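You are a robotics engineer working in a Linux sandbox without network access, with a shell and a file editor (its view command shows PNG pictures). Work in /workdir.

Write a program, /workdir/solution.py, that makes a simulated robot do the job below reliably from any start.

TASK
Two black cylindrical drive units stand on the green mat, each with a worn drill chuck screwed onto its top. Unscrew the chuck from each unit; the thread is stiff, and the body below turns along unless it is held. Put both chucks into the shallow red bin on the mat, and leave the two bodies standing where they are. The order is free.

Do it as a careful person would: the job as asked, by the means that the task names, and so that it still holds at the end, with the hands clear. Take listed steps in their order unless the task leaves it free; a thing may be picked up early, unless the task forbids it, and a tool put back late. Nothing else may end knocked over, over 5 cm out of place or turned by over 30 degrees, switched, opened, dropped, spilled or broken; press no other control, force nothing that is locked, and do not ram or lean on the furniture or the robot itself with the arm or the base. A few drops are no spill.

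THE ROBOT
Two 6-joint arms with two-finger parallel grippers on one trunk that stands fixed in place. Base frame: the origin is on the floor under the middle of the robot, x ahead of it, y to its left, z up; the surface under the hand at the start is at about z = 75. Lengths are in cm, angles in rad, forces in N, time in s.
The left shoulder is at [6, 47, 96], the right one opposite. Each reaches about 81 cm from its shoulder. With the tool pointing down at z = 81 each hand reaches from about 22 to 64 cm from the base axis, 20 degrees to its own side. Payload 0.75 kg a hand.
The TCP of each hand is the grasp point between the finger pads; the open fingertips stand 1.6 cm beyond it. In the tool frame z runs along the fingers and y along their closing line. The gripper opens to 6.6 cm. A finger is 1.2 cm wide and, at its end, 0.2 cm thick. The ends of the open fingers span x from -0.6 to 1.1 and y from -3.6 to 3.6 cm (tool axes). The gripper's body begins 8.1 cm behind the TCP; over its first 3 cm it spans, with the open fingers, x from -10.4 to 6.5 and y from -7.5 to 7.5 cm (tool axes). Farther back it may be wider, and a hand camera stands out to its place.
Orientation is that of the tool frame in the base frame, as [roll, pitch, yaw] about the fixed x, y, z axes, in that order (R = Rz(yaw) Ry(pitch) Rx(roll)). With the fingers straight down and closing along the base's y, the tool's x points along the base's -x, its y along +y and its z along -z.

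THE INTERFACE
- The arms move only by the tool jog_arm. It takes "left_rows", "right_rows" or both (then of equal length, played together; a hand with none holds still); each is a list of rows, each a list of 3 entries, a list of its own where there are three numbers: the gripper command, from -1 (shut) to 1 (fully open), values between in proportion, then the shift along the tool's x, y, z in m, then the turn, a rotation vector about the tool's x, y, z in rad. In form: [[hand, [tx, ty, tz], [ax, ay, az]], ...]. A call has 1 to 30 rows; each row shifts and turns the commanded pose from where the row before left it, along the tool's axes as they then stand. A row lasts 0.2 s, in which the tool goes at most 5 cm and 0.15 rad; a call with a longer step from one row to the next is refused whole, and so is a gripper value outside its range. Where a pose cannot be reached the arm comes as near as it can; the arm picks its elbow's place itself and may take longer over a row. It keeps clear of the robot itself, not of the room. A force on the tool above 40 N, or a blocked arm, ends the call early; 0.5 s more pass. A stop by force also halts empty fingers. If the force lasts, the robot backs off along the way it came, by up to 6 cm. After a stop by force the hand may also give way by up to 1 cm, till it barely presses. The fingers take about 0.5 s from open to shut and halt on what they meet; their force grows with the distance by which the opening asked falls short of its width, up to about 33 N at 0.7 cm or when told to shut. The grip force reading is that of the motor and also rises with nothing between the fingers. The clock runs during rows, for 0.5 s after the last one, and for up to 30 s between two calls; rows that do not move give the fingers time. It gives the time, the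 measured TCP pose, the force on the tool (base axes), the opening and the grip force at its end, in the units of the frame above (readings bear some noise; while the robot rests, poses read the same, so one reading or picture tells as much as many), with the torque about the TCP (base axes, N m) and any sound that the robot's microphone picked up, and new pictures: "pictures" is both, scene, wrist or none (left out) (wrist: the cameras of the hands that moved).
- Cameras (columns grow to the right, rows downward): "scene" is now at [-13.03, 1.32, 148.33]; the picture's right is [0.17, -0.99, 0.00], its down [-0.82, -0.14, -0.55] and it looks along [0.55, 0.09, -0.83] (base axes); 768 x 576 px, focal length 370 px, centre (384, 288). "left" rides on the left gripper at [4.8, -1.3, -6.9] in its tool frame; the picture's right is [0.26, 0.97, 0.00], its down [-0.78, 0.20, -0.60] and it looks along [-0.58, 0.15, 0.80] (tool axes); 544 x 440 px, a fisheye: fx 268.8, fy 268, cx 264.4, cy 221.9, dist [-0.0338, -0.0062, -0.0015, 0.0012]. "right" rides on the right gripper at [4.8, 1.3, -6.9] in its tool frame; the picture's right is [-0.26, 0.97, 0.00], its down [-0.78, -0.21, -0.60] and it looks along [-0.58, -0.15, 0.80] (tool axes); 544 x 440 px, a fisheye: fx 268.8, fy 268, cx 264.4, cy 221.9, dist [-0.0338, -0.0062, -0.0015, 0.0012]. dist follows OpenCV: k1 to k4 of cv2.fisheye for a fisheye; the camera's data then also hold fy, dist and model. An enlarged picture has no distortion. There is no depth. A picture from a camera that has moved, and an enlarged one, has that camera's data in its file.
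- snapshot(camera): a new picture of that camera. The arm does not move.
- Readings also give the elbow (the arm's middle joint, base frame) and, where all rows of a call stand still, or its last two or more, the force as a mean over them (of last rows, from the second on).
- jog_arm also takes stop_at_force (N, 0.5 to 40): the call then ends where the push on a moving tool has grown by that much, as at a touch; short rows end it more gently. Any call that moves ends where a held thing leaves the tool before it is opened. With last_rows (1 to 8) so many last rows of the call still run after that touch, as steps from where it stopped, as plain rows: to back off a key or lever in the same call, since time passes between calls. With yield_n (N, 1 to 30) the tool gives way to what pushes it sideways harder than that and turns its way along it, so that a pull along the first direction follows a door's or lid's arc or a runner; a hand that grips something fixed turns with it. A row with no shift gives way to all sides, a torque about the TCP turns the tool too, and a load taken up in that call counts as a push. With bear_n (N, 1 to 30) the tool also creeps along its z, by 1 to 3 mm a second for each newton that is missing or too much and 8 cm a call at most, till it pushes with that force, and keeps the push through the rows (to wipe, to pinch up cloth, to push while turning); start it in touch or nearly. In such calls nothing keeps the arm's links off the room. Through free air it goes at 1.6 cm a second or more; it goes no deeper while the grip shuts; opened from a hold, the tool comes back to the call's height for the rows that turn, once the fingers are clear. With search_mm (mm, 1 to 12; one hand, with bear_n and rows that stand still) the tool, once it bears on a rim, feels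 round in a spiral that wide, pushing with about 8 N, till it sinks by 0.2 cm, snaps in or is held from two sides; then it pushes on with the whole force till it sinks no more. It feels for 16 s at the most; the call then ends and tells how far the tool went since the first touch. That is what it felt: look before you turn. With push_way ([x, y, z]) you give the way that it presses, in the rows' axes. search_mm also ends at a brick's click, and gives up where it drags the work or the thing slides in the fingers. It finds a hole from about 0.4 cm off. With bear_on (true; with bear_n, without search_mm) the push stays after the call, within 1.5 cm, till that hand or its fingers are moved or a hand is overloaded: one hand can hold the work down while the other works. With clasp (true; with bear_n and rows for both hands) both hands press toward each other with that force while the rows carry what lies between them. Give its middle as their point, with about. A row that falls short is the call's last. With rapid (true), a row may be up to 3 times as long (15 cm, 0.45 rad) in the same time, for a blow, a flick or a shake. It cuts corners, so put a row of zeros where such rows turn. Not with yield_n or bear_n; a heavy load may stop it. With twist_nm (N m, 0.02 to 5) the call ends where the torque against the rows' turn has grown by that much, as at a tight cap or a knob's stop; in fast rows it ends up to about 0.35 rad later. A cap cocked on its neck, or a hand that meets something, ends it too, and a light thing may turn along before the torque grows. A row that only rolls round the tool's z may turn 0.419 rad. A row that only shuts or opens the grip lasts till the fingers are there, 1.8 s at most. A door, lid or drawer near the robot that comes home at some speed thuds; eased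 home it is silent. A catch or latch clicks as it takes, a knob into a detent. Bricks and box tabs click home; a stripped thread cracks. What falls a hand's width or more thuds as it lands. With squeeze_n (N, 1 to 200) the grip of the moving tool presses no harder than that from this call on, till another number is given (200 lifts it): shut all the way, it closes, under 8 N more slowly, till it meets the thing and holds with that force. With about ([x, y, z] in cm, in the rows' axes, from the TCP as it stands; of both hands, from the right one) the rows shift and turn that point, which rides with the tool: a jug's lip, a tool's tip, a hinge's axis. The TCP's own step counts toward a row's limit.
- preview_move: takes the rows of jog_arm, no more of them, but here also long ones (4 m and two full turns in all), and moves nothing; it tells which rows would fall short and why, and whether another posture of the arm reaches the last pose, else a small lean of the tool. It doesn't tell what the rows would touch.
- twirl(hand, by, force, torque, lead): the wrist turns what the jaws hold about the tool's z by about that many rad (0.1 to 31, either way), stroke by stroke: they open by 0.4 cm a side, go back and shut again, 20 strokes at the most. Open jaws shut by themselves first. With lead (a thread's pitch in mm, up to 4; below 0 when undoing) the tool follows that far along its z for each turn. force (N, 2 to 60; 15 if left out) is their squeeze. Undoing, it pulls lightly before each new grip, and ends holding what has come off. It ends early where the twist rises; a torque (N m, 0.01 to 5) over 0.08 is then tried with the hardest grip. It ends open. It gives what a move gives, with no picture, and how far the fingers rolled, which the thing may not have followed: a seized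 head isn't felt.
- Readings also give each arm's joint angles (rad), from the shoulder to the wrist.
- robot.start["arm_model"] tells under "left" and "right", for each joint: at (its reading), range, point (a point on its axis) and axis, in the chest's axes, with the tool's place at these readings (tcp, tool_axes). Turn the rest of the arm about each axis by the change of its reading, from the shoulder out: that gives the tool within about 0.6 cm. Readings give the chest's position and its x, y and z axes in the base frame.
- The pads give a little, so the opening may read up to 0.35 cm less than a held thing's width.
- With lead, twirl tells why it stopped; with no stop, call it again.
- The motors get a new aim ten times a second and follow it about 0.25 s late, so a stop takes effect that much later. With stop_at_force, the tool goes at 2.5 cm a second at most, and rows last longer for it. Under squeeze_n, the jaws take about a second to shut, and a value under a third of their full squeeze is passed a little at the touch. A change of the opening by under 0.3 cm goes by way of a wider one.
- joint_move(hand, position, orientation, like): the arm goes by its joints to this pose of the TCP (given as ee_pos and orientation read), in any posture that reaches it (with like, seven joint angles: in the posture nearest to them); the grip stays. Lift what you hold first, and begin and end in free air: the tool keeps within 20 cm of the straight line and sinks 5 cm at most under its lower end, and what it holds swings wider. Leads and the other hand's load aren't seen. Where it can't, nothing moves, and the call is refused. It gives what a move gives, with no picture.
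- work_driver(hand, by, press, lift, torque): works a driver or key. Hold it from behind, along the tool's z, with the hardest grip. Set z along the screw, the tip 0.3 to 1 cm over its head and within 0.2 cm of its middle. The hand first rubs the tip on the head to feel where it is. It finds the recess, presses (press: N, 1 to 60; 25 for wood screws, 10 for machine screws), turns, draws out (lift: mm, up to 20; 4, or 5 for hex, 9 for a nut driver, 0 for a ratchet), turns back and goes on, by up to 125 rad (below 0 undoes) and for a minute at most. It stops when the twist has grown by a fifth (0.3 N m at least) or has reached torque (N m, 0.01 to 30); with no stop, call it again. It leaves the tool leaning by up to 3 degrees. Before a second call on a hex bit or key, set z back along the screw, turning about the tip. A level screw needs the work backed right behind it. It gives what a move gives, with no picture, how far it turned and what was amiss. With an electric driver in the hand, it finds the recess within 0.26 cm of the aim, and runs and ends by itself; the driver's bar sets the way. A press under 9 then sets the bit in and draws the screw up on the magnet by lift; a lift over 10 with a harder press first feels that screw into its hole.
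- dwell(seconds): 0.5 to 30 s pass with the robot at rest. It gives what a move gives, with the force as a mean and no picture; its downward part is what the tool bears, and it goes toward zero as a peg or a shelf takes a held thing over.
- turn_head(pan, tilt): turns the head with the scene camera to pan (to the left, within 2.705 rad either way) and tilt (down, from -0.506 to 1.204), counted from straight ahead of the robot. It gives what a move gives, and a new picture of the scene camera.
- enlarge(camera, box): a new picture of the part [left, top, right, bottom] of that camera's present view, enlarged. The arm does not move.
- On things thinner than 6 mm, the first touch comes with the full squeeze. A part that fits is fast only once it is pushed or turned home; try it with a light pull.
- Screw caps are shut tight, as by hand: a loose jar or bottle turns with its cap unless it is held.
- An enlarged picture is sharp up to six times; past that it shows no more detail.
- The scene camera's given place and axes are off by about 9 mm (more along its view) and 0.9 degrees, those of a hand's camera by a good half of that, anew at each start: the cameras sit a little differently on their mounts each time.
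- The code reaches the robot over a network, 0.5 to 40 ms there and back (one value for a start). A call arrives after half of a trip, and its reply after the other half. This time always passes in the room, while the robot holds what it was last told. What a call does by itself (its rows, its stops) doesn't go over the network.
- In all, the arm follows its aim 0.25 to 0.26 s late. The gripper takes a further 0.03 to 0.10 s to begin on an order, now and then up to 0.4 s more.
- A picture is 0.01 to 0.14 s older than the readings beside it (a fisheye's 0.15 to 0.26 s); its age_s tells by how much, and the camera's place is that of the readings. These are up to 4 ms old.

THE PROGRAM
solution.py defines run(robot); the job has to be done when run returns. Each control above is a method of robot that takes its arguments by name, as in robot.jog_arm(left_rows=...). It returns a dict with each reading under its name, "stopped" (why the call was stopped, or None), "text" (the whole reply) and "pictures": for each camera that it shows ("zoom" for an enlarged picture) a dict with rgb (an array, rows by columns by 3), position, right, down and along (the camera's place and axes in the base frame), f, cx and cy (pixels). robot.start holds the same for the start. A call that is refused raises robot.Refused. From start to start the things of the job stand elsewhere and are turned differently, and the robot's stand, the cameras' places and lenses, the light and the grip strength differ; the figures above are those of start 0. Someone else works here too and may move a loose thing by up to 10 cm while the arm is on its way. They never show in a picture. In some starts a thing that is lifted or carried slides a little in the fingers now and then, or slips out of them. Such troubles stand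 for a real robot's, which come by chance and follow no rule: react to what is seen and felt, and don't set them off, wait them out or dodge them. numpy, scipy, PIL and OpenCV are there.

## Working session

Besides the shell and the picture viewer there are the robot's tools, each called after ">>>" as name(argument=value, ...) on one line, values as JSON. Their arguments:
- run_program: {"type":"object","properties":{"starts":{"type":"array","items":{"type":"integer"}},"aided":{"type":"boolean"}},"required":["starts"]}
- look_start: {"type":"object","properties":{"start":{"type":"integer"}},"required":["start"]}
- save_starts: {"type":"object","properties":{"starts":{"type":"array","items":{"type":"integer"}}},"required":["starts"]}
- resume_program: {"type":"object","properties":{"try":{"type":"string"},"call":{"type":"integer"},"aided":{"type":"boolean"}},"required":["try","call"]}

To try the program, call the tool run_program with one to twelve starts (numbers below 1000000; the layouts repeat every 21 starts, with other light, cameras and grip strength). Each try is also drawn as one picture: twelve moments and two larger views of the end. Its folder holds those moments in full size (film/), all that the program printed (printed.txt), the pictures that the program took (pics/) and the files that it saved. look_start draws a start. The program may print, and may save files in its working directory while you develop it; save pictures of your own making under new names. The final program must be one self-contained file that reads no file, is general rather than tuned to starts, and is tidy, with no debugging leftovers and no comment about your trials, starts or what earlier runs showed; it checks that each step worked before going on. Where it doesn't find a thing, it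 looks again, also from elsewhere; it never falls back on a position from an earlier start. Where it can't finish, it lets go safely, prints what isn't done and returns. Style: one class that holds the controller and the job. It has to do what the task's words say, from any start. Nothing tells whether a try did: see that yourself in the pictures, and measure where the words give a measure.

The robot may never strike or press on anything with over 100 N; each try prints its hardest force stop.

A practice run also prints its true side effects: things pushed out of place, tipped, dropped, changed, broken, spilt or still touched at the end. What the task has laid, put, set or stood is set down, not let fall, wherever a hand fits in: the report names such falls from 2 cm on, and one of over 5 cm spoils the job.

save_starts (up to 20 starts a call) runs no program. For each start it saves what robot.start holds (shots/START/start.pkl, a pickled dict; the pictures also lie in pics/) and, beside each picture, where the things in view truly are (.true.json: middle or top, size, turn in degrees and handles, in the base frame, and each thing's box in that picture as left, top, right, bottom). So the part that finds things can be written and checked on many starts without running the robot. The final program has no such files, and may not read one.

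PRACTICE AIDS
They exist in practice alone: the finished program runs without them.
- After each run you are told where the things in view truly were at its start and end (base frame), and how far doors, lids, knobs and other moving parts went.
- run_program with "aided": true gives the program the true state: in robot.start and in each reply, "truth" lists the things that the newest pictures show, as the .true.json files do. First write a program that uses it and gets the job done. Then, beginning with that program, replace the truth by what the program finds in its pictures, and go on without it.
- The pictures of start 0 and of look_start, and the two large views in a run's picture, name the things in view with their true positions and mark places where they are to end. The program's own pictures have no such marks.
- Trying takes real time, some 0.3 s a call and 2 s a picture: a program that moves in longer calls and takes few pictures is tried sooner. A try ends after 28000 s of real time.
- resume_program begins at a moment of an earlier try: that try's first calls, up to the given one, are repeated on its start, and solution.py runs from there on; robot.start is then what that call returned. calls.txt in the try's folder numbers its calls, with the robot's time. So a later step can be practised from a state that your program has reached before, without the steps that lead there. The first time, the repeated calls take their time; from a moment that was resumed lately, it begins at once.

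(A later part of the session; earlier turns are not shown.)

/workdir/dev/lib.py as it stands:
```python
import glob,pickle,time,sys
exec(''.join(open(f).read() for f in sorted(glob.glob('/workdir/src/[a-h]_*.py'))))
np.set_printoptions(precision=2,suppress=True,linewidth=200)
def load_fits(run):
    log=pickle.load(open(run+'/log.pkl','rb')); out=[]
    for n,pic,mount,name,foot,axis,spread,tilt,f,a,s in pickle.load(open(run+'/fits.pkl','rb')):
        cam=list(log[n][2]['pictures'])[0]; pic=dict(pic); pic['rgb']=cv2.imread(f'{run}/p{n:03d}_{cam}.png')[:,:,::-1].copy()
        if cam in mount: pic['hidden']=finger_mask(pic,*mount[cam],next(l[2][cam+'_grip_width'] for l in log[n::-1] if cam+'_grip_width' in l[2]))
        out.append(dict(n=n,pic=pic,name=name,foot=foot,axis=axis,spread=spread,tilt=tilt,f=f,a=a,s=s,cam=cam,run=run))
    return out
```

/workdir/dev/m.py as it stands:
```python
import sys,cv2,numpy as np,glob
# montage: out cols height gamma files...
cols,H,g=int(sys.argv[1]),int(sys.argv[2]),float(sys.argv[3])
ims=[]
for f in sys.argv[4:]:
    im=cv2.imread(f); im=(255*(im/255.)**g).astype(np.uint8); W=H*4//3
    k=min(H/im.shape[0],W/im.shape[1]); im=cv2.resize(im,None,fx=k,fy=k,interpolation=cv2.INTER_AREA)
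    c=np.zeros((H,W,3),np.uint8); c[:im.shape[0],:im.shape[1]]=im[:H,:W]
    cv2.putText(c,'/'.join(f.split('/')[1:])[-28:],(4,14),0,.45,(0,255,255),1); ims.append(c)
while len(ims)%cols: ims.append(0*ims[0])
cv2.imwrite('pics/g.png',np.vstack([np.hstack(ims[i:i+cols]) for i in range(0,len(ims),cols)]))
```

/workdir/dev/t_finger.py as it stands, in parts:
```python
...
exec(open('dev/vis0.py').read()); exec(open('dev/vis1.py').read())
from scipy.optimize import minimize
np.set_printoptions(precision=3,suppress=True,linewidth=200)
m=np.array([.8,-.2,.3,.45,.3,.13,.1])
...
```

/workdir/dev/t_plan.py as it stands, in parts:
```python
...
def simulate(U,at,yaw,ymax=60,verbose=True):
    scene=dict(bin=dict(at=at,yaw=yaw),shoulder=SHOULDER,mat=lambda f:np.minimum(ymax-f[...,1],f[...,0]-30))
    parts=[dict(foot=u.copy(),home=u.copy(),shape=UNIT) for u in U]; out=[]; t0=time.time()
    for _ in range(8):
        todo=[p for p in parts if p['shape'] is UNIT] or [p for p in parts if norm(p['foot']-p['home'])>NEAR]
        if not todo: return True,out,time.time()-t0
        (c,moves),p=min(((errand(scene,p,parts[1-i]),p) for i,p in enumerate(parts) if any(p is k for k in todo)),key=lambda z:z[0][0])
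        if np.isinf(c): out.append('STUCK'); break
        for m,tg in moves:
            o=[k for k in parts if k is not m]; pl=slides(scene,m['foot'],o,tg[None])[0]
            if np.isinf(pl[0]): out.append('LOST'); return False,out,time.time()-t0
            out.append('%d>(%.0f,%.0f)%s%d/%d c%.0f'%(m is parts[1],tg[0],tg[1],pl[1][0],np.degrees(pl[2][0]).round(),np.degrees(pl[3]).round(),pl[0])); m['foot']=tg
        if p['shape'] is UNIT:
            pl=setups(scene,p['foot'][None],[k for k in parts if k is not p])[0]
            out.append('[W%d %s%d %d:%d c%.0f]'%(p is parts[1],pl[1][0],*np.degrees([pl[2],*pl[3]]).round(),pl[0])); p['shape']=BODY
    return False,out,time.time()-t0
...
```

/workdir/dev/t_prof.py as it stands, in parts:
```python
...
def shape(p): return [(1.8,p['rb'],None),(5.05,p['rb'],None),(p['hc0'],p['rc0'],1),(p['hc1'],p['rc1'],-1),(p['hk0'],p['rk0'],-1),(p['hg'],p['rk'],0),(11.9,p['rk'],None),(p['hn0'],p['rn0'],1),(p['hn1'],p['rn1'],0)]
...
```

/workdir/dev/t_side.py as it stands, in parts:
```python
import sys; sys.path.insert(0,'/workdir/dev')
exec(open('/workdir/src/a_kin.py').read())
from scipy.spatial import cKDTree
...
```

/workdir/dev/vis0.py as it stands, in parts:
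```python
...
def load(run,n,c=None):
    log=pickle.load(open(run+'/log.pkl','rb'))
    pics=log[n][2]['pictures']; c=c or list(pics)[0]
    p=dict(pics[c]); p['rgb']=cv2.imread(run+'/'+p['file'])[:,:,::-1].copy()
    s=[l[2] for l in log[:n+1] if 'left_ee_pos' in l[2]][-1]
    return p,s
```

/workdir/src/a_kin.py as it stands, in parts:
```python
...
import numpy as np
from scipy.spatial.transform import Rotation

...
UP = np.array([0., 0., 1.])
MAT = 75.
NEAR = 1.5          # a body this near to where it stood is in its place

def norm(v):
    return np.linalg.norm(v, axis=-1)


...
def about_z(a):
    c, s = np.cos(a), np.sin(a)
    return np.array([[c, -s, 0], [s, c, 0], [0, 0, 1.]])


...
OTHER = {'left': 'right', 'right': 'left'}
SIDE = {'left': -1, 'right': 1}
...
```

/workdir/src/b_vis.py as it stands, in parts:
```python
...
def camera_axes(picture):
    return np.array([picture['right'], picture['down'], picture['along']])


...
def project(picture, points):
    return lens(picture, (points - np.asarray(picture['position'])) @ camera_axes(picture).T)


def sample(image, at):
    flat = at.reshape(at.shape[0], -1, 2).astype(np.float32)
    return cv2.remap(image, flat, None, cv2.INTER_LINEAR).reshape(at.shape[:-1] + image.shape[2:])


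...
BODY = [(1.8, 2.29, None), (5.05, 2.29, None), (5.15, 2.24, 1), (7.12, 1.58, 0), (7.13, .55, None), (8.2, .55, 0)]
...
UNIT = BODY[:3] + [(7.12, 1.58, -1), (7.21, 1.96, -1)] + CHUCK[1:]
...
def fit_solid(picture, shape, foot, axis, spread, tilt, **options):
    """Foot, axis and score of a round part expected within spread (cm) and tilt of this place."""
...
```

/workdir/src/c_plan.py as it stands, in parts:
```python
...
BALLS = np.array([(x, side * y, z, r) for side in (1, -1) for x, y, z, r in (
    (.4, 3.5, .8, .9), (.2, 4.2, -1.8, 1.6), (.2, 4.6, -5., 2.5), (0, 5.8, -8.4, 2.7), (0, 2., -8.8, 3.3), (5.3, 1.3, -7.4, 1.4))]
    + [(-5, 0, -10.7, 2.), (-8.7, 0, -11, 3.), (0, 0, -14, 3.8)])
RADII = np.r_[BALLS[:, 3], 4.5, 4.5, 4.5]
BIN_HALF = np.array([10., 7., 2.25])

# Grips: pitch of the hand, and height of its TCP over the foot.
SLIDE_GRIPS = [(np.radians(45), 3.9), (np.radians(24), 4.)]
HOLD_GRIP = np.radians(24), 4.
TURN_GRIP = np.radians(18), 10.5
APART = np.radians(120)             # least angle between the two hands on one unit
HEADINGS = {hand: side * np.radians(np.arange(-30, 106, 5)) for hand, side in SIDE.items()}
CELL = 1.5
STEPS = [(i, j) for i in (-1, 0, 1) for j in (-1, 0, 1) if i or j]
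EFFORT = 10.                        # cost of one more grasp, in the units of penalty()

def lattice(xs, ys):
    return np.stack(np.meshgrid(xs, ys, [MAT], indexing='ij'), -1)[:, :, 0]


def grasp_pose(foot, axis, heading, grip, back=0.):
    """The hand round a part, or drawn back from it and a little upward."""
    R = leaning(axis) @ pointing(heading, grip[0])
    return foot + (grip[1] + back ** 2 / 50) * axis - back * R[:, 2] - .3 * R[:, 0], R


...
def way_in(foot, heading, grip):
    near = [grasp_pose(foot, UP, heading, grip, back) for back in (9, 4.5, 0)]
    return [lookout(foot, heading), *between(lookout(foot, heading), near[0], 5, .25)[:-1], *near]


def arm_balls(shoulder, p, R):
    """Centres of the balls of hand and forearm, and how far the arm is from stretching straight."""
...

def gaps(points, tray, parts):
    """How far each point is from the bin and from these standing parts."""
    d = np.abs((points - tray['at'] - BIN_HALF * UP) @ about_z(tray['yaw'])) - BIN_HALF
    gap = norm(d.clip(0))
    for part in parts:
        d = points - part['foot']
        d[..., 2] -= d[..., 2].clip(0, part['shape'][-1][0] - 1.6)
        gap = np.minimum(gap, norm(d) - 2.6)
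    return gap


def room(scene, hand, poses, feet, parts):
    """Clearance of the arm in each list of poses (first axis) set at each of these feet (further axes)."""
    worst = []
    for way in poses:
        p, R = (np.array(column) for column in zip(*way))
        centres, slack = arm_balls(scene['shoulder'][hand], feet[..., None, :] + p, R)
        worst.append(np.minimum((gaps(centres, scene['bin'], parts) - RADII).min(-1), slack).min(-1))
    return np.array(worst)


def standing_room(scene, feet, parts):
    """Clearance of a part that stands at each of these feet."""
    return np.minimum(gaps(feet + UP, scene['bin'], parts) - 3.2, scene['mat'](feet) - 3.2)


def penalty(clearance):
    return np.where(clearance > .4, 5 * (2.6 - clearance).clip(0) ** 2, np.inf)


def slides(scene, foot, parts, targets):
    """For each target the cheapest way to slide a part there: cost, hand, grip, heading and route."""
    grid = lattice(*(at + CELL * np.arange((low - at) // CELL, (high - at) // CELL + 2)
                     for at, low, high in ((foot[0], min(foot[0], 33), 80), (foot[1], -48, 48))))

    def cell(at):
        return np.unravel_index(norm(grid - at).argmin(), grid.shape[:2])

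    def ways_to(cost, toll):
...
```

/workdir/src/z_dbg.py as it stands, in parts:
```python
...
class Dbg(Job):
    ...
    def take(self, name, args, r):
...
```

```bash
cat /tmp/a.txt /tmp/b.txt; kill -- -$(cat /tmp/bash_jobs.1000/34581520c92b/pid)
```

```text
0 True 126s 1>(48,-8)r24/60 c13 [W1 r105 -75:-30 c7] 1>(67,-15)r24/60 c14 0>(56,-2)l45/-60 c25 [W0 r80 -80:-50 c11] 0>(60,5)l45/-60 c25 1>(60,-4)r24/60 c13
1 True 60s 0>(50,-6)r45/70 c12 [W0 r95 -85:-40 c7] 0>(52,-17)r45/70 c12 1>(53,2)r45/20 c16 [W1 l-90 90:45 c8] 1>(61,-6)r45/20 c15
2 True 168s 1>(48,-8)r45/0 c12 [W1 r100 -80:-35 c7] 1>(42,-15)r45/-20 c12 0>(56,2)l45/-70 c37 [W0 r75 -85:-55 c11] 1>(56,-6)r45/70 c14 0>(55,15)l45/-70 c40
3 False 155s 0>(62,25)l45/-60 c12 1>(58,2)l45/-70 c46 [W1 r70 -80:-50 c16] 1>(62,-15)r24/70 c15 0>(59,3)l45/-60 c24 [W0 r60 -80:-60 c24] 0>(56,18)l45/-60 c21 STUCK
11 True 19s 1>(40,-14)r24/70 c15 [W1 r105 -75:-30 c9] 0>(41,14)l24/-60 c15 [W0 l-105 75:30 c9] 1>(61,-9)r24/70 c15 0>(65,11)l24/-60 c15
12 True 154s 1>(48,-8)r45/70 c13 [W1 r100 -80:-35 c7] 1>(57,-20)r45/0 c13 0>(58,3)l45/-60 c18 [W0 r65 -85:-55 c16] 1>(58,-13)r45/-10 c12 0>(67,22)l45/-60 c18
13 True 178s 0>(52,-2)r45/70 c11 [W0 l-90 90:45 c7] 0>(62,10)l24/-70 c13 1>(52,-4)r45/90 c16 [W1 l-80 100:55 c7] 1>(59,-28)r45/80 c15 0>(57,-6)l24/-60 c18
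14 True 44s 0>(54,3)l45/-70 c12 [W0 l-90 80:40 c9] 0>(59,9)l45/-70 c12 1>(54,-4)r45/80 c14 [W1 r90 -80:-40 c15] 1>(62,-20)r45/80 c14
15 True 41s 0>(44,10)l45/20 c12 [W0 l-105 75:30 c7] [W1 r95 -75:-60 c25] 0>(51,11)l45/20 c12
16 False 64s 1>(44,-10)r45/0 c15 [W1 r105 -75:-30 c7] STUCK
17 True 15s [W1 r75 -80:-50 c13] 0>(46,4)l45/10 c17 [W0 r80 -100:-55 c7] 0>(61,28)l45/10 c17
18 True 27s 1>(50,-8)r24/90 c14 [W1 r95 -85:-40 c9] 0>(48,10)l24/-80 c16 [W0 l-105 75:30 c17] 1>(54,-25)r45/90 c14 0>(60,9)l24/-80 c15
19 True 22s 0>(48,8)l45/-10 c13 [W0 l-105 75:30 c7] 0>(62,10)l45/-10 c13 1>(48,4)r45/20 c13 [W1 l-90 90:45 c7] 1>(60,-4)r45/20 c14
```

```bash
cd /workdir && python3 - <<'E'
s=open('src/c_plan.py').read()
s=s.replace("(5.3, 1.3, -7.4, 1.4))]","(5.3, 1.4, -7.6, 1.2))]")
s=s.replace("SLIDE_GRIPS = [(np.radians(45), 3.9), (np.radians(24), 4.)]\nHOLD_GRIP = np.radians(24), 4.\n",
"HOLD_GRIP = np.radians(24), 4.\n")
s=s.replace("APART =","UNIT_GRIPS = {HOLD_GRIP: 0, (np.radians(43), 3.9): 0, (np.radians(25), 8.6): 6}        # for sliding, with their costs\nBODY_GRIPS = {HOLD_GRIP: 0, (np.radians(43), 3.9): 0, (np.radians(58), 3.9): 1}\nAPART =")
s=s.replace('''def norm(v):
    return np.linalg.norm(v, axis=-1)''','x')
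a=s.index('def slides(')
s=s[:a]+'''def slides(scene, part, parts, targets):
    """For each target the cheapest way to slide a part there: cost, hand, grip, heading and route."""
    foot = part['foot']
    grid = lattice(*(at + CELL * np.arange((low - at) // CELL, (high - at) // CELL + 2)
                     for at, low, high in zip(foot, np.minimum(foot, [38, -40, 0])[:2], np.maximum(foot, [74, 40, 0]))))
    start, *ends = (np.unravel_index(norm(grid - at).argmin(), grid.shape[:2]) for at in (foot, *targets))

    def onward(cost, toll):
        padded = np.pad(cost, 1, constant_values=np.inf)
        return np.array([padded[1 + i:, 1 + j:][:len(cost), :len(cost[0])] + np.hypot(i, j) * toll for i, j in STEPS])

    floor = standing_room(scene, grid, parts)
    for at in (start, *ends):
        floor[at] = max(floor[at], .5)
    best = [(np.inf,)] * len(targets)
    for hand in SIDE:
        for grip, extra in (UNIT_GRIPS if part['shape'] is UNIT else BODY_GRIPS).items():
            ways = [way_in(np.zeros(3), heading, grip) for heading in HEADINGS[hand][::2]]
            for heading, way, first in zip(HEADINGS[hand][::2], ways, penalty(room(scene, hand, ways, foot, parts))):
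                if np.isinf(first):
                    continue
                toll = .3 + .15 * penalty(np.minimum(floor, room(scene, hand, [way[-1:]], grid, parts)[0]))
                cost = np.full(toll.shape, np.inf)
                cost[start] = EFFORT + extra + first
                while ((step := onward(cost, toll)).min(0) < cost - 1e-6).any():
                    cost = np.minimum(cost, step.min(0))
                total = np.array([cost[at] for at in ends])
                within = np.flatnonzero(total < [plan[0] for plan in best])
                for k, last in zip(within, penalty(room(scene, hand, [way], targets[within], parts)[0])):
                    if total[k] + last < best[k][0]:
                        at, route = ends[k], [targets[k]]
                        while at != start:
                            i, j = STEPS[step[:, at[0], at[1]].argmin()]
                            at = at[0] + i, at[1] + j
                            route.insert(0, grid[at])
                        best[k] = total[k] + last, hand, grip, heading, np.array(route)
    return best


def setups(scene, feet, parts):
    """For each foot the cheapest way to hold and turn: cost, holder, its heading, the turner's two headings."""
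    best, least = [(np.inf,)] * len(feet), np.full(len(feet), np.inf)
    for holder, turner in OTHER.items():
        far = norm((scene['bin']['at'] - scene['shoulder'][turner])[:2])
        if far > 71:
            continue
        holds, turns = HEADINGS[holder][15:], HEADINGS[turner][12:]
        hold, enter = (penalty(room(scene, hand, [way_in(np.zeros(3), heading, grip) for heading in headings], feet, parts))
                       for hand, headings, grip in ((holder, holds, HOLD_GRIP), (turner, turns, TURN_GRIP)))
        sweep = room(scene, turner, [[grasp_pose(np.zeros(3), UP, heading, TURN_GRIP)] for heading in turns], feet, parts)
        for wide in range(len(turns)):
            for narrow in range(max(wide - 9, 0), wide - 2):
                spare = np.abs(holds - turns[narrow]) - APART
                total = (hold + np.where(spare > -1e-6, 20 * (.2 - spare).clip(0), np.inf)[:, None] + enter[wide]
                         + penalty(sweep[narrow:wide + 1].min(0)) + 40 / (wide - narrow) + max(far - 62, 0))
                for k in np.flatnonzero(total.min(0) < least):
                    least[k] = total[:, k].min()
                    best[k] = least[k], holder, holds[total[:, k].argmin()], (turns[wide], turns[narrow])
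    return best


def costs(plans):
    return np.array([plan[0] for plan in plans])


def swept(scene, foot, slide, setup):
    """Centres and radii of the balls that fill the room which a slide and a setup take."""
    poses, balls = [], [np.c_[[foot + 2 * UP], [3.2]]]
    if len(slide) > 1:
        _, hand, grip, heading, route = slide
        poses += [(hand, pose) for at in route[[0, -1]] for pose in way_in(at, heading, grip)]
        poses += [(hand, grasp_pose(at, UP, heading, grip)) for at in route]
        balls.append(np.c_[route + 2 * UP, np.full(len(route), 3.2)])
    if len(setup) > 1:
        _, holder, heading, turns = setup
        poses += [(holder, pose) for pose in way_in(foot, heading, HOLD_GRIP)]
        poses += [(OTHER[holder], pose) for pose in way_in(foot, turns[0], TURN_GRIP)]
        poses += [(OTHER[holder], grasp_pose(foot, UP, at, TURN_GRIP)) for at in np.linspace(*turns, 5)]
    return np.vstack(balls + [np.c_[arm_balls(scene['shoulder'][hand], *pose)[0], RADII] for hand, pose in poses])


def errand(scene, part, other):
    """The cheapest slides after which a unit can be unscrewed, or a body is home: cost and (part, target)s."""
    def way_home(thing, places):
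        away = costs(slides(scene, dict(thing, foot=thing['home'], shape=BODY), [], places))
        return np.where(norm(places - thing['home']) < NEAR, 0, away)

    def options(parts):
        there = [(0,) if norm(spot - part['foot']) == 0 else plan for spot, plan in zip(spots, slides(scene, part, parts, spots))]
        work = setups(scene, spots, parts) if part['shape'] is UNIT else [(0,)]
        return costs(there) + costs(work) + back, there, work

    spots = part['home'][None]
    if part['shape'] is UNIT:
        spots = lattice(np.arange(40, 62, CELL), np.arange(-12, 13, CELL)).reshape(-1, 3)
        spots = np.vstack([part['foot'], spots[standing_room(scene, spots, []) > 1.8]])
    back = way_home(part, spots).clip(max=300)
    total = options([other])[0]
    best = total.min() + way_home(other, other['foot'][None])[0].clip(max=300), total.argmin(), []
    parks = lattice(np.arange(40, 73, 3.), np.arange(-39, 40, 3.)).reshape(-1, 3)
    parks = np.vstack([other['home'], parks[standing_room(scene, parks, [part]) > 3]])
    parking = costs(slides(scene, other, [part], parks)) + way_home(other, parks)
    parks, parking = parks[parking < best[0]], parking[parking < best[0]]
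    total, there, work = options([])
    for k in np.argsort(total):
        if total[k] + parking.min(initial=np.inf) < best[0]:
            balls = swept(scene, spots[k], there[k], work[k])
            clearance = (from_part(balls[:, None, :3], dict(other, foot=parks)) - balls[:, 3:]).min(0)
            cost = total[k] + parking + penalty(clearance - 1)
            if cost.min() < best[0]:
                best = cost.min(), k, [(other, parks[cost.argmin()])]
    cost, k, moves = best
    return cost, moves + [(part, spots[k])] * bool(norm(spots[k] - part['foot']))
'''
a=s.index('def gaps('); b=s.index('def room(')
s=s[:a]+'''def from_part(points, part):
    d = points - part['foot']
    d[..., 2] -= d[..., 2].clip(0, part['shape'][-1][0] - 1.6)
    return norm(d) - 2.6


def gaps(points, tray, parts):
    """How far each point is from the bin and from these standing parts."""
    d = np.abs((points - tray['at'] - BIN_HALF * UP) @ about_z(tray['yaw'])) - BIN_HALF
    return np.minimum.reduce([norm(d.clip(0))] + [from_part(points, part) for part in parts])


'''+s[b:]
open('src/c_plan.py','w').write(s)
s=open('src/a_kin.py').read()
s=s.replace("    return np.linalg.norm(v, axis=-1)","    return np.sqrt(np.einsum('...i,...i', v, v))")
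open('src/a_kin.py','w').write(s)
s=open('dev/t_plan.py').read()
s=s.replace("slides(scene,m['foot'],o,","slides(scene,m,o,")
open('dev/t_plan.py','w').write(s)
E
cat > dev/par.sh <<'E'
#!/bin/sh
# par.sh script "args a" "args b"
export OMP_NUM_THREADS=1 OPENBLAS_NUM_THREADS=1
timeout 560 python3 $1 $2 > /tmp/a.txt 2>&1 &
timeout 560 python3 $1 $3 > /tmp/b.txt 2>&1
wait; cat /tmp/a.txt /tmp/b.txt
E
chmod +x dev/par.sh; dev/par.sh dev/t_plan.py "$(seq 0 10)" "$(seq 11 20)"
```

```text
0 True 13s 1>(49,-6)r24/60 c12 [W1 r105 -75:-30 c5] 1>(55,-18)r24/60 c13 [W0 r55 -80:-65 c41] 1>(60,-4)r24/60 c13
1 True 18s 0>(44,-10)r24/100 c12 [W0 r100 -85:-40 c5] 1>(54,2)r43/20 c15 [W1 l-90 85:40 c5] 0>(52,-17)r24/100 c12 1>(61,-6)r43/20 c14
2 True 17s 1>(49,-6)r24/20 c12 [W1 r105 -75:-30 c5] 1>(64,-6)r24/60 c13 0>(50,-2)l25/-90 c22 [W0 r90 -90:-45 c5] 0>(55,15)l58/-30 c21 1>(56,-6)r24/60 c12
3 True 22s 1>(52,-2)r25/70 c18 [W1 r100 -70:-30 c22] 0>(61,2)l25/-60 c25 [W0 l-70 70:55 c67] 1>(56,5)l58/-40 c29 1>(67,30)l58/-30 c20 0>(56,18)l24/-60 c19 0>(43,21)l24/-70 c13 1>(56,5)l58/-30 c20 0>(56,18)l24/-70 c13
4 True 38s [W1 r85 -95:-50 c4] 1>(40,3)l24/10 c12 0>(55,3)l43/-70 c16 [W0 r75 -90:-55 c6] 0>(66,29)l43/-70 c16 1>(49,6)l24/10 c12
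5 True 15s [W0 l-95 85:40 c4] 1>(40,-2)r25/-10 c24 [W1 l-75 105:60 c4] 1>(69,-23)r43/-10 c27
6 True 12s 1>(48,8)l24/-70 c11 [W1 l-105 75:30 c5] [W0 r65 -75:-60 c19] 1>(52,10)l24/-60 c11
7 True 7s [W0 r45 -105:-80 c17] [W1 l-75 80:55 c23]
8 True 20s 1>(56,2)l43/-70 c13 [W1 r75 -85:-55 c8] 1>(49,27)l43/-60 c16 0>(56,2)l43/-60 c14 [W0 r75 -85:-55 c8] 0>(66,20)l43/-60 c14 1>(54,12)l43/-80 c13
9 True 22s 1>(55,2)l43/-60 c15 [W1 r80 -85:-50 c6] 1>(40,-6)r24/70 c14 0>(56,2)l24/-70 c15 [W0 r75 -85:-55 c8] 0>(61,24)l24/-70 c15 1>(57,8)l58/-50 c17
10 True 11s 1>(52,-9)r43/100 c12 [W1 r100 -75:-60 c20] 1>(50,-19)r43/100 c12 0>(52,10)l25/-60 c19 [W0 l-100 75:60 c36] 0>(63,6)l24/-60 c30
11 True 14s 1>(43,-12)r24/70 c15 [W1 r105 -75:-30 c5] 0>(60,2)l25/-60 c18 [W0 r65 -75:-55 c25] 1>(61,-9)r24/70 c14 0>(65,11)l43/-50 c22
12 True 20s 1>(50,-6)r24/60 c12 [W1 r100 -80:-35 c5] 1>(61,-18)r24/60 c13 0>(58,3)l43/-60 c17 [W0 r60 -80:-60 c14] 0>(67,21)l43/-60 c17 1>(58,-13)r24/-20 c11
13 True 21s [W0 l-65 75:55 c21] 1>(46,4)r25/90 c31 [W1 l-105 75:30 c5] 1>(59,-28)r58/40 c24
14 True 15s 0>(55,2)l43/-70 c12 [W0 l-85 80:45 c7] 0>(59,9)l43/-70 c12 1>(55,-4)r43/80 c13 [W1 r90 -75:-55 c12] 1>(62,-20)r43/80 c13
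15 True 16s 0>(46,9)l24/-10 c11 [W0 l-105 70:30 c5] [W1 r95 -75:-60 c20] 0>(51,11)l24/-10 c11
16 True 9s 1>(49,-8)r24/70 c14 [W1 r105 -75:-30 c5] 1>(64,-15)r24/70 c14 0>(60,4)l25/-70 c16 [W0 r60 -80:-60 c37]
17 True 16s [W1 r75 -80:-55 c9] 0>(46,6)l43/10 c17 [W0 r75 -105:-60 c4] 0>(61,28)l43/10 c17
18 True 11s 1>(50,-6)r24/90 c15 [W1 r100 -75:-30 c5] 1>(55,-24)r24/90 c14 0>(58,2)l43/-60 c14 [W0 r65 -80:-55 c12] 0>(60,9)l43/-60 c13
19 True 14s 1>(49,3)r43/20 c13 [W1 l-85 95:50 c4] 1>(60,-4)r43/20 c13 0>(46,9)l24/0 c13 [W0 l-105 75:30 c4] 0>(62,10)l24/0 c13
20 True 21s [W1 r100 -80:-35 c5] 1>(40,0)r24/30 c12 0>(54,2)l25/-80 c20 [W0 r85 -90:-50 c5] 0>(58,18)l58/-60 c15 1>(50,-1)r24/30 c12
```

```bash
cd /workdir && git init -q 2>/dev/null; cat > src/b_wsurvey.py <<'E'


# ---------------------------------------------------------------- the scene camera's view of the mat

BIN_HALF = np.array([10., 7., 2.25])
BIN_FLOOR = .6
BIN_CORNERS = np.array([(x, y, z) for z in (2, 0) for x, y in ((1, 1), (-1, 1), (-1, -1), (1, -1))]) * BIN_HALF


def lattice(xs, ys, z=MAT):
    return np.stack(np.meshgrid(xs, ys, [z], indexing='ij'), -1)[:, :, 0]


MAP_STEP = .4
MAP = lattice(np.arange(22, 86, MAP_STEP), np.arange(-52, 52, MAP_STEP))


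def on_level(picture, pixels, z):
    """Where the rays of these pixels meet the height z."""
    rays = np.c_[(np.reshape(pixels, (-1, 2)) - [picture['cx'], picture['cy']]) / picture['f'], np.ones(np.size(pixels) // 2)]
    rays = rays @ camera_axes(picture)
    return picture['position'] + rays * (z - picture['position'][2]) / rays[:, 2:]


def silhouette(picture, points):
    mask = np.zeros(picture['rgb'].shape[:2], np.uint8)
    hull = cv2.convexHull((16 * project(picture, points.reshape(-1, 3))).astype(np.int32))
    return cv2.fillConvexPoly(mask, hull, 1, shift=4) > 0


def bin_corners(tray, wider=0.):
    return (BIN_CORNERS + wider * np.sign(BIN_CORNERS) * [1, 1, 0]) @ about_z(tray['yaw']).T + tray['at']


def part_points(part, wider=0.):
    ring = np.array([about_z(a)[0] for a in np.arange(12) * np.pi / 6])
    return part['foot'] + np.array([ring * (r + wider) + h * UP for h, r in ((0, 3.2), (part['shape'][-1][0] + wider, 2.))])


def redness(picture):
    r, g, b = cv2.GaussianBlur(picture['rgb'].astype(np.float32), (0, 0), 1).transpose(2, 0, 1)
    return (r > 1.45 * np.maximum(g, b) + 12) & (g < 1.35 * b + 14)


def find_bin(picture):
    """The bin's place and turn: the box whose silhouette best covers a red patch near the robot."""
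    red = cv2.morphologyEx(redness(picture).astype(np.uint8), cv2.MORPH_CLOSE, np.ones((7, 7), np.uint8))
    best, least = None, .2
    for contour in cv2.findContours(red, cv2.RETR_EXTERNAL, cv2.CHAIN_APPROX_SIMPLE)[0]:
        hull = cv2.convexHull(contour).astype(np.float32)
        flat = on_level(picture, hull, MAT + BIN_HALF[2])[:, :2].astype(np.float32)
        if not 200 < cv2.contourArea(flat) < 600:
            continue

        def mismatch(x):
            model = cv2.convexHull(project(picture, bin_corners(dict(at=np.r_[x[:2], MAT], yaw=x[2] / 10))).astype(np.float32))
            return 1 - 2 * cv2.intersectConvexConvex(model, hull)[0] / (cv2.contourArea(model) + cv2.contourArea(hull))

        centre, _, angle = cv2.minAreaRect(flat)
        for yaw in np.radians([angle, angle + 90]):
            x = np.r_[centre, 10 * yaw]
            found = minimize(mismatch, x, method='Nelder-Mead', options=dict(initial_simplex=x + np.eye(4, 3), xatol=.02))
            if found.fun < least:
                best, least = dict(at=np.r_[found.x[:2], MAT], yaw=found.x[2] / 10), found.fun
    return best


def bin_contents(picture, tray):
    """Points that fill what lies in the bin, one for each square of the map's step."""
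    red = redness(picture)
    inside = silhouette(picture, bin_corners(tray, -1.)[:4])
    dark = cv2.morphologyEx((inside & ~red).astype(np.uint8), cv2.MORPH_OPEN, np.ones((5, 5), np.uint8))
    points = MAP + (BIN_FLOOR + 2.4) * UP
    return points[sample(dark, project(picture, points)) > 0]


def mat_marks(picture, known):
    """Long lines (the table's edge, furniture) and the middles of small things, as seen on the mat's map."""
    at = project(picture, MAP)
    flat = cv2.GaussianBlur(np.log(sample(picture['rgb'], at).astype(np.float32) + 15), (0, 0), 1)
    steep = np.hypot(*np.gradient(flat, axis=(0, 1))).max(2) / MAP_STEP
    marked = (steep > .2) & (sample(known.astype(np.uint8), at) == 0)
    _, label, stats, middles = cv2.connectedComponentsWithStats(cv2.dilate(marked.astype(np.uint8), np.ones((3, 3), np.uint8)))
    long = stats[:, 2:4].max(1) * MAP_STEP > 14
    small = ~long & (stats[:, 4] * MAP_STEP ** 2 > 8)
    return long[label] & (label > 0), [MAP[int(row), int(column)] for column, row in middles[small]]


def open_mat(lines, seed):
    """A function that tells how far a place is inside the stretch of mat that no line parts from the seed."""
    def cells(points):
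        return ((points - MAP[0, 0])[..., 1::-1] / MAP_STEP)

    cut_off = np.zeros(lines.shape, bool)
    for share in np.linspace(0, 1, 120):
        cut_off |= sample(lines.astype(np.uint8), cells(seed + share * (MAP - seed))) > 0
    distance = cv2.distanceTransform(np.pad(~cut_off[1:-1, 1:-1], 1).astype(np.uint8), cv2.DIST_L2, 5) * MAP_STEP
    return lambda feet: sample(distance, cells(feet))
E
python3 - <<'E'
s=open('/workdir/src/c_plan.py').read()
s=s.replace("BIN_HALF = np.array([10., 7., 2.25])\n","")
a=s.index('def lattice'); b=s.index('def grasp_pose'); s=s[:a]+s[b:]
open('/workdir/src/c_plan.py','w').write(s)
s=open('/workdir/src/a_kin.py').read()
s=s.replace("from scipy.spatial.transform","from scipy.optimize import minimize\nfrom scipy.spatial.transform")
open('/workdir/src/a_kin.py','w').write(s)
E
cat > dev/t_surv.py <<'E'
exec(open('/workdir/dev/lib.py').read())
ims=[]
for s in sys.argv[1:]:
    run=f'/workdir/runs/018_start{s}'; log=pickle.load(open(run+'/log.pkl','rb')); r=log[4][2]; pic=dict(r['pictures']['scene']); pic['rgb']=cv2.imread(run+'/p004_scene.png')[:,:,::-1].copy()
    # imitate an enlargement of the work area
    u=project(pic,MAP[[0,-1]][:,[0,-1]].reshape(-1,3)); x0,y0=u.min(0); k=768/(u[:,0].max()-x0); y0-=45
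    pic['rgb']=cv2.warpAffine(pic['rgb'],np.array([[k,0,-k*x0],[0,k,-k*y0]]),(768,400),flags=cv2.INTER_CUBIC); pic['f']*=k; pic['cx']=k*(pic['cx']-x0); pic['cy']=k*(pic['cy']-y0)
    T=r['truth']; b=[t for t in T if t['name']=='parts bin' and t['centre'][2]<80 and t['centre'][0]<70][0]; U=np.array([t['centre'][:2]+[75] for t in T if t['name']=='drive unit'])
    t0=time.time(); tray=find_bin(pic); out=[s,'k%.1f'%k,'bin',tray['at'][:2]-b['centre'][:2],int((np.degrees(tray['yaw'])-b['yaw']+90)%180-90),len(bin_contents(pic,tray))]
    pic['hidden']=silhouette(pic,bin_corners(tray)); known=silhouette(pic,bin_corners(tray,2)); parts=[]
    for i in range(3):
        f,a,sc=max((fit_solid(pic,UNIT,np.array([56.,y,MAT]),UP,(10,10,.01),.001,tries=8000) for y in (-26,0,26)),key=lambda z:z[2])
        out+=['|',(f-U[norm(U-f).argmin()])[:2],'%.2f'%sc]; part=dict(foot=f,shape=UNIT); pic['hidden']=pic['hidden']|silhouette(pic,part_points(part,-.3))
        if i<2: known|=silhouette(pic,part_points(part,2)); parts.append(part)
    lines,small=mat_marks(pic,known); m=open_mat(lines,np.mean([p['foot'] for p in parts],0))(MAP)
    print(*out,'small',small,'%.1fs'%(time.time()-t0),flush=True)
    im=sample(pic['rgb'],project(pic,MAP))[:,:,::-1].copy(); im[lines]=(0,255,255); im[(m>3.2)&(m<3.7)]=(255,0,0); cv2.imwrite(f'/workdir/pics/s{int(s):02d}.png',im[::-1,::-1])
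E
dev/par.sh dev/t_surv.py "3 4 5 6 7 8" "9 10 11 12 13 14"; python3 dev/m.py 4 270 0.8 pics/s0[3-9].png pics/s1[0-4].png
```

```text
3 k1.7 bin [ 2.3  -0.34] -1 0 | [ 2.4  -0.55] 0.42 | [ 2.63 -0.46] 0.40 | [ 11.62 -31.59] 0.12 small [array([ 38.4, -41.2,  75. ]), array([ 57.6, -42. ,  75. ]), array([ 69.6, -19.6,  75. ]), array([ 74.8, -14. ,  75. ]), array([82.4,  6.4, 75. ])] 8.2s
4 k1.9 bin [1.5  2.16] 0 0 | [2.27 1.26] 0.43 | [3.62 2.29] 0.36 | [-9.02 -1.98] 0.17 small [array([42.4, 18. , 75. ]), array([64. , 28.8, 75. ]), array([81.6,  2.8, 75. ])] 7.2s
5 k1.5 bin [-0.11 -0.44] 0 0 | [-0.02 -0.37] 0.44 | [-0.14 -0.43] 0.42 | [-9.61 -0.37] 0.16 small [array([50. , 49.2, 75. ]), array([ 63.2, -22.8,  75. ])] 7.5s
6 k1.6 bin [-1.06 -0.79] -1 0 | [-1.23 -1.12] 0.50 | [-1.02 -1.1 ] 0.34 | [-13.93 -10.94] 0.33 small [array([ 63.2, -15.2,  75. ])] 7.4s
7 k1.6 bin [0.26 2.12] 1 0 | [0.56 2.65] 0.43 | [0.06 2.49] 0.35 | [ 16.61 -36.72] 0.14 small [array([30. , -9.2, 75. ]), array([60.4, -7.2, 75. ])] 7.0s
8 k1.5 bin [-0.72  2.5 ] 1 0 | [-0.42  2.71] 0.44 | [-0.4   2.47] 0.41 | [ 15.33 -41.52] 0.14 small [array([ 40.8, -44.4,  75. ]), array([59.2, 22.4, 75. ])] 8.5s
9 k1.6 bin [-1.18  1.93] 0 0 | [-0.91  1.87] 0.47 | [-0.69  2.11] 0.40 | [6.44 3.02] 0.19 small [array([54., 26., 75.]), array([65.6, -2.4, 75. ])] 8.1s
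10 k1.7 bin [2.   0.32] 0 0 | [2.36 0.24] 0.45 | [2.57 0.6 ] 0.44 | [-9.08 -0.89] 0.14 small [array([60. ,  6.4, 75. ])] 7.2s
11 k1.6 bin [0.83 0.  ] 0 0 | [ 2.06 -0.4 ] 0.38 | [2.13 0.21] 0.33 | [-18.59   3.94] 0.20 small [array([61.6, 10. , 75. ]), array([ 79.2, -35.6,  75. ]), array([80. , -3.6, 75. ]), array([ 82.8, -50. ,  75. ])] 7.1s
12 k1.6 bin [ 2.15 -0.7 ] 0 0 | [ 3.74 -2.07] 0.39 | [ 4.64 -0.41] 0.32 | [ 4.49 -2.21] 0.22 small [array([22.8, -1.2, 75. ]), array([65.2, 19.6, 75. ]), array([ 75.2, -28. ,  75. ]), array([ 83.6, -14. ,  75. ])] 7.0s
13 k1.8 bin [-0.78 -0.8 ] 0 0 | [ 0.22 -0.68] 0.47 | [ 0.16 -1.31] 0.40 | [11.64  5.15] 0.12 small [array([23.6, 48.8, 75. ]), array([ 26. , -17.2,  75. ]), array([ 77.6, -50.8,  75. ]), array([ 82.4, -49.2,  75. ])] 7.2s
14 k1.7 bin [1.2  0.58] 0 0 | [1.11 0.74] 0.44 | [1.03 0.56] 0.39 | [ 4.42 -4.1 ] 0.12 small [array([ 81.2, -31.2,  75. ]), array([82. ,  2.8, 75. ])] 7.9s
```

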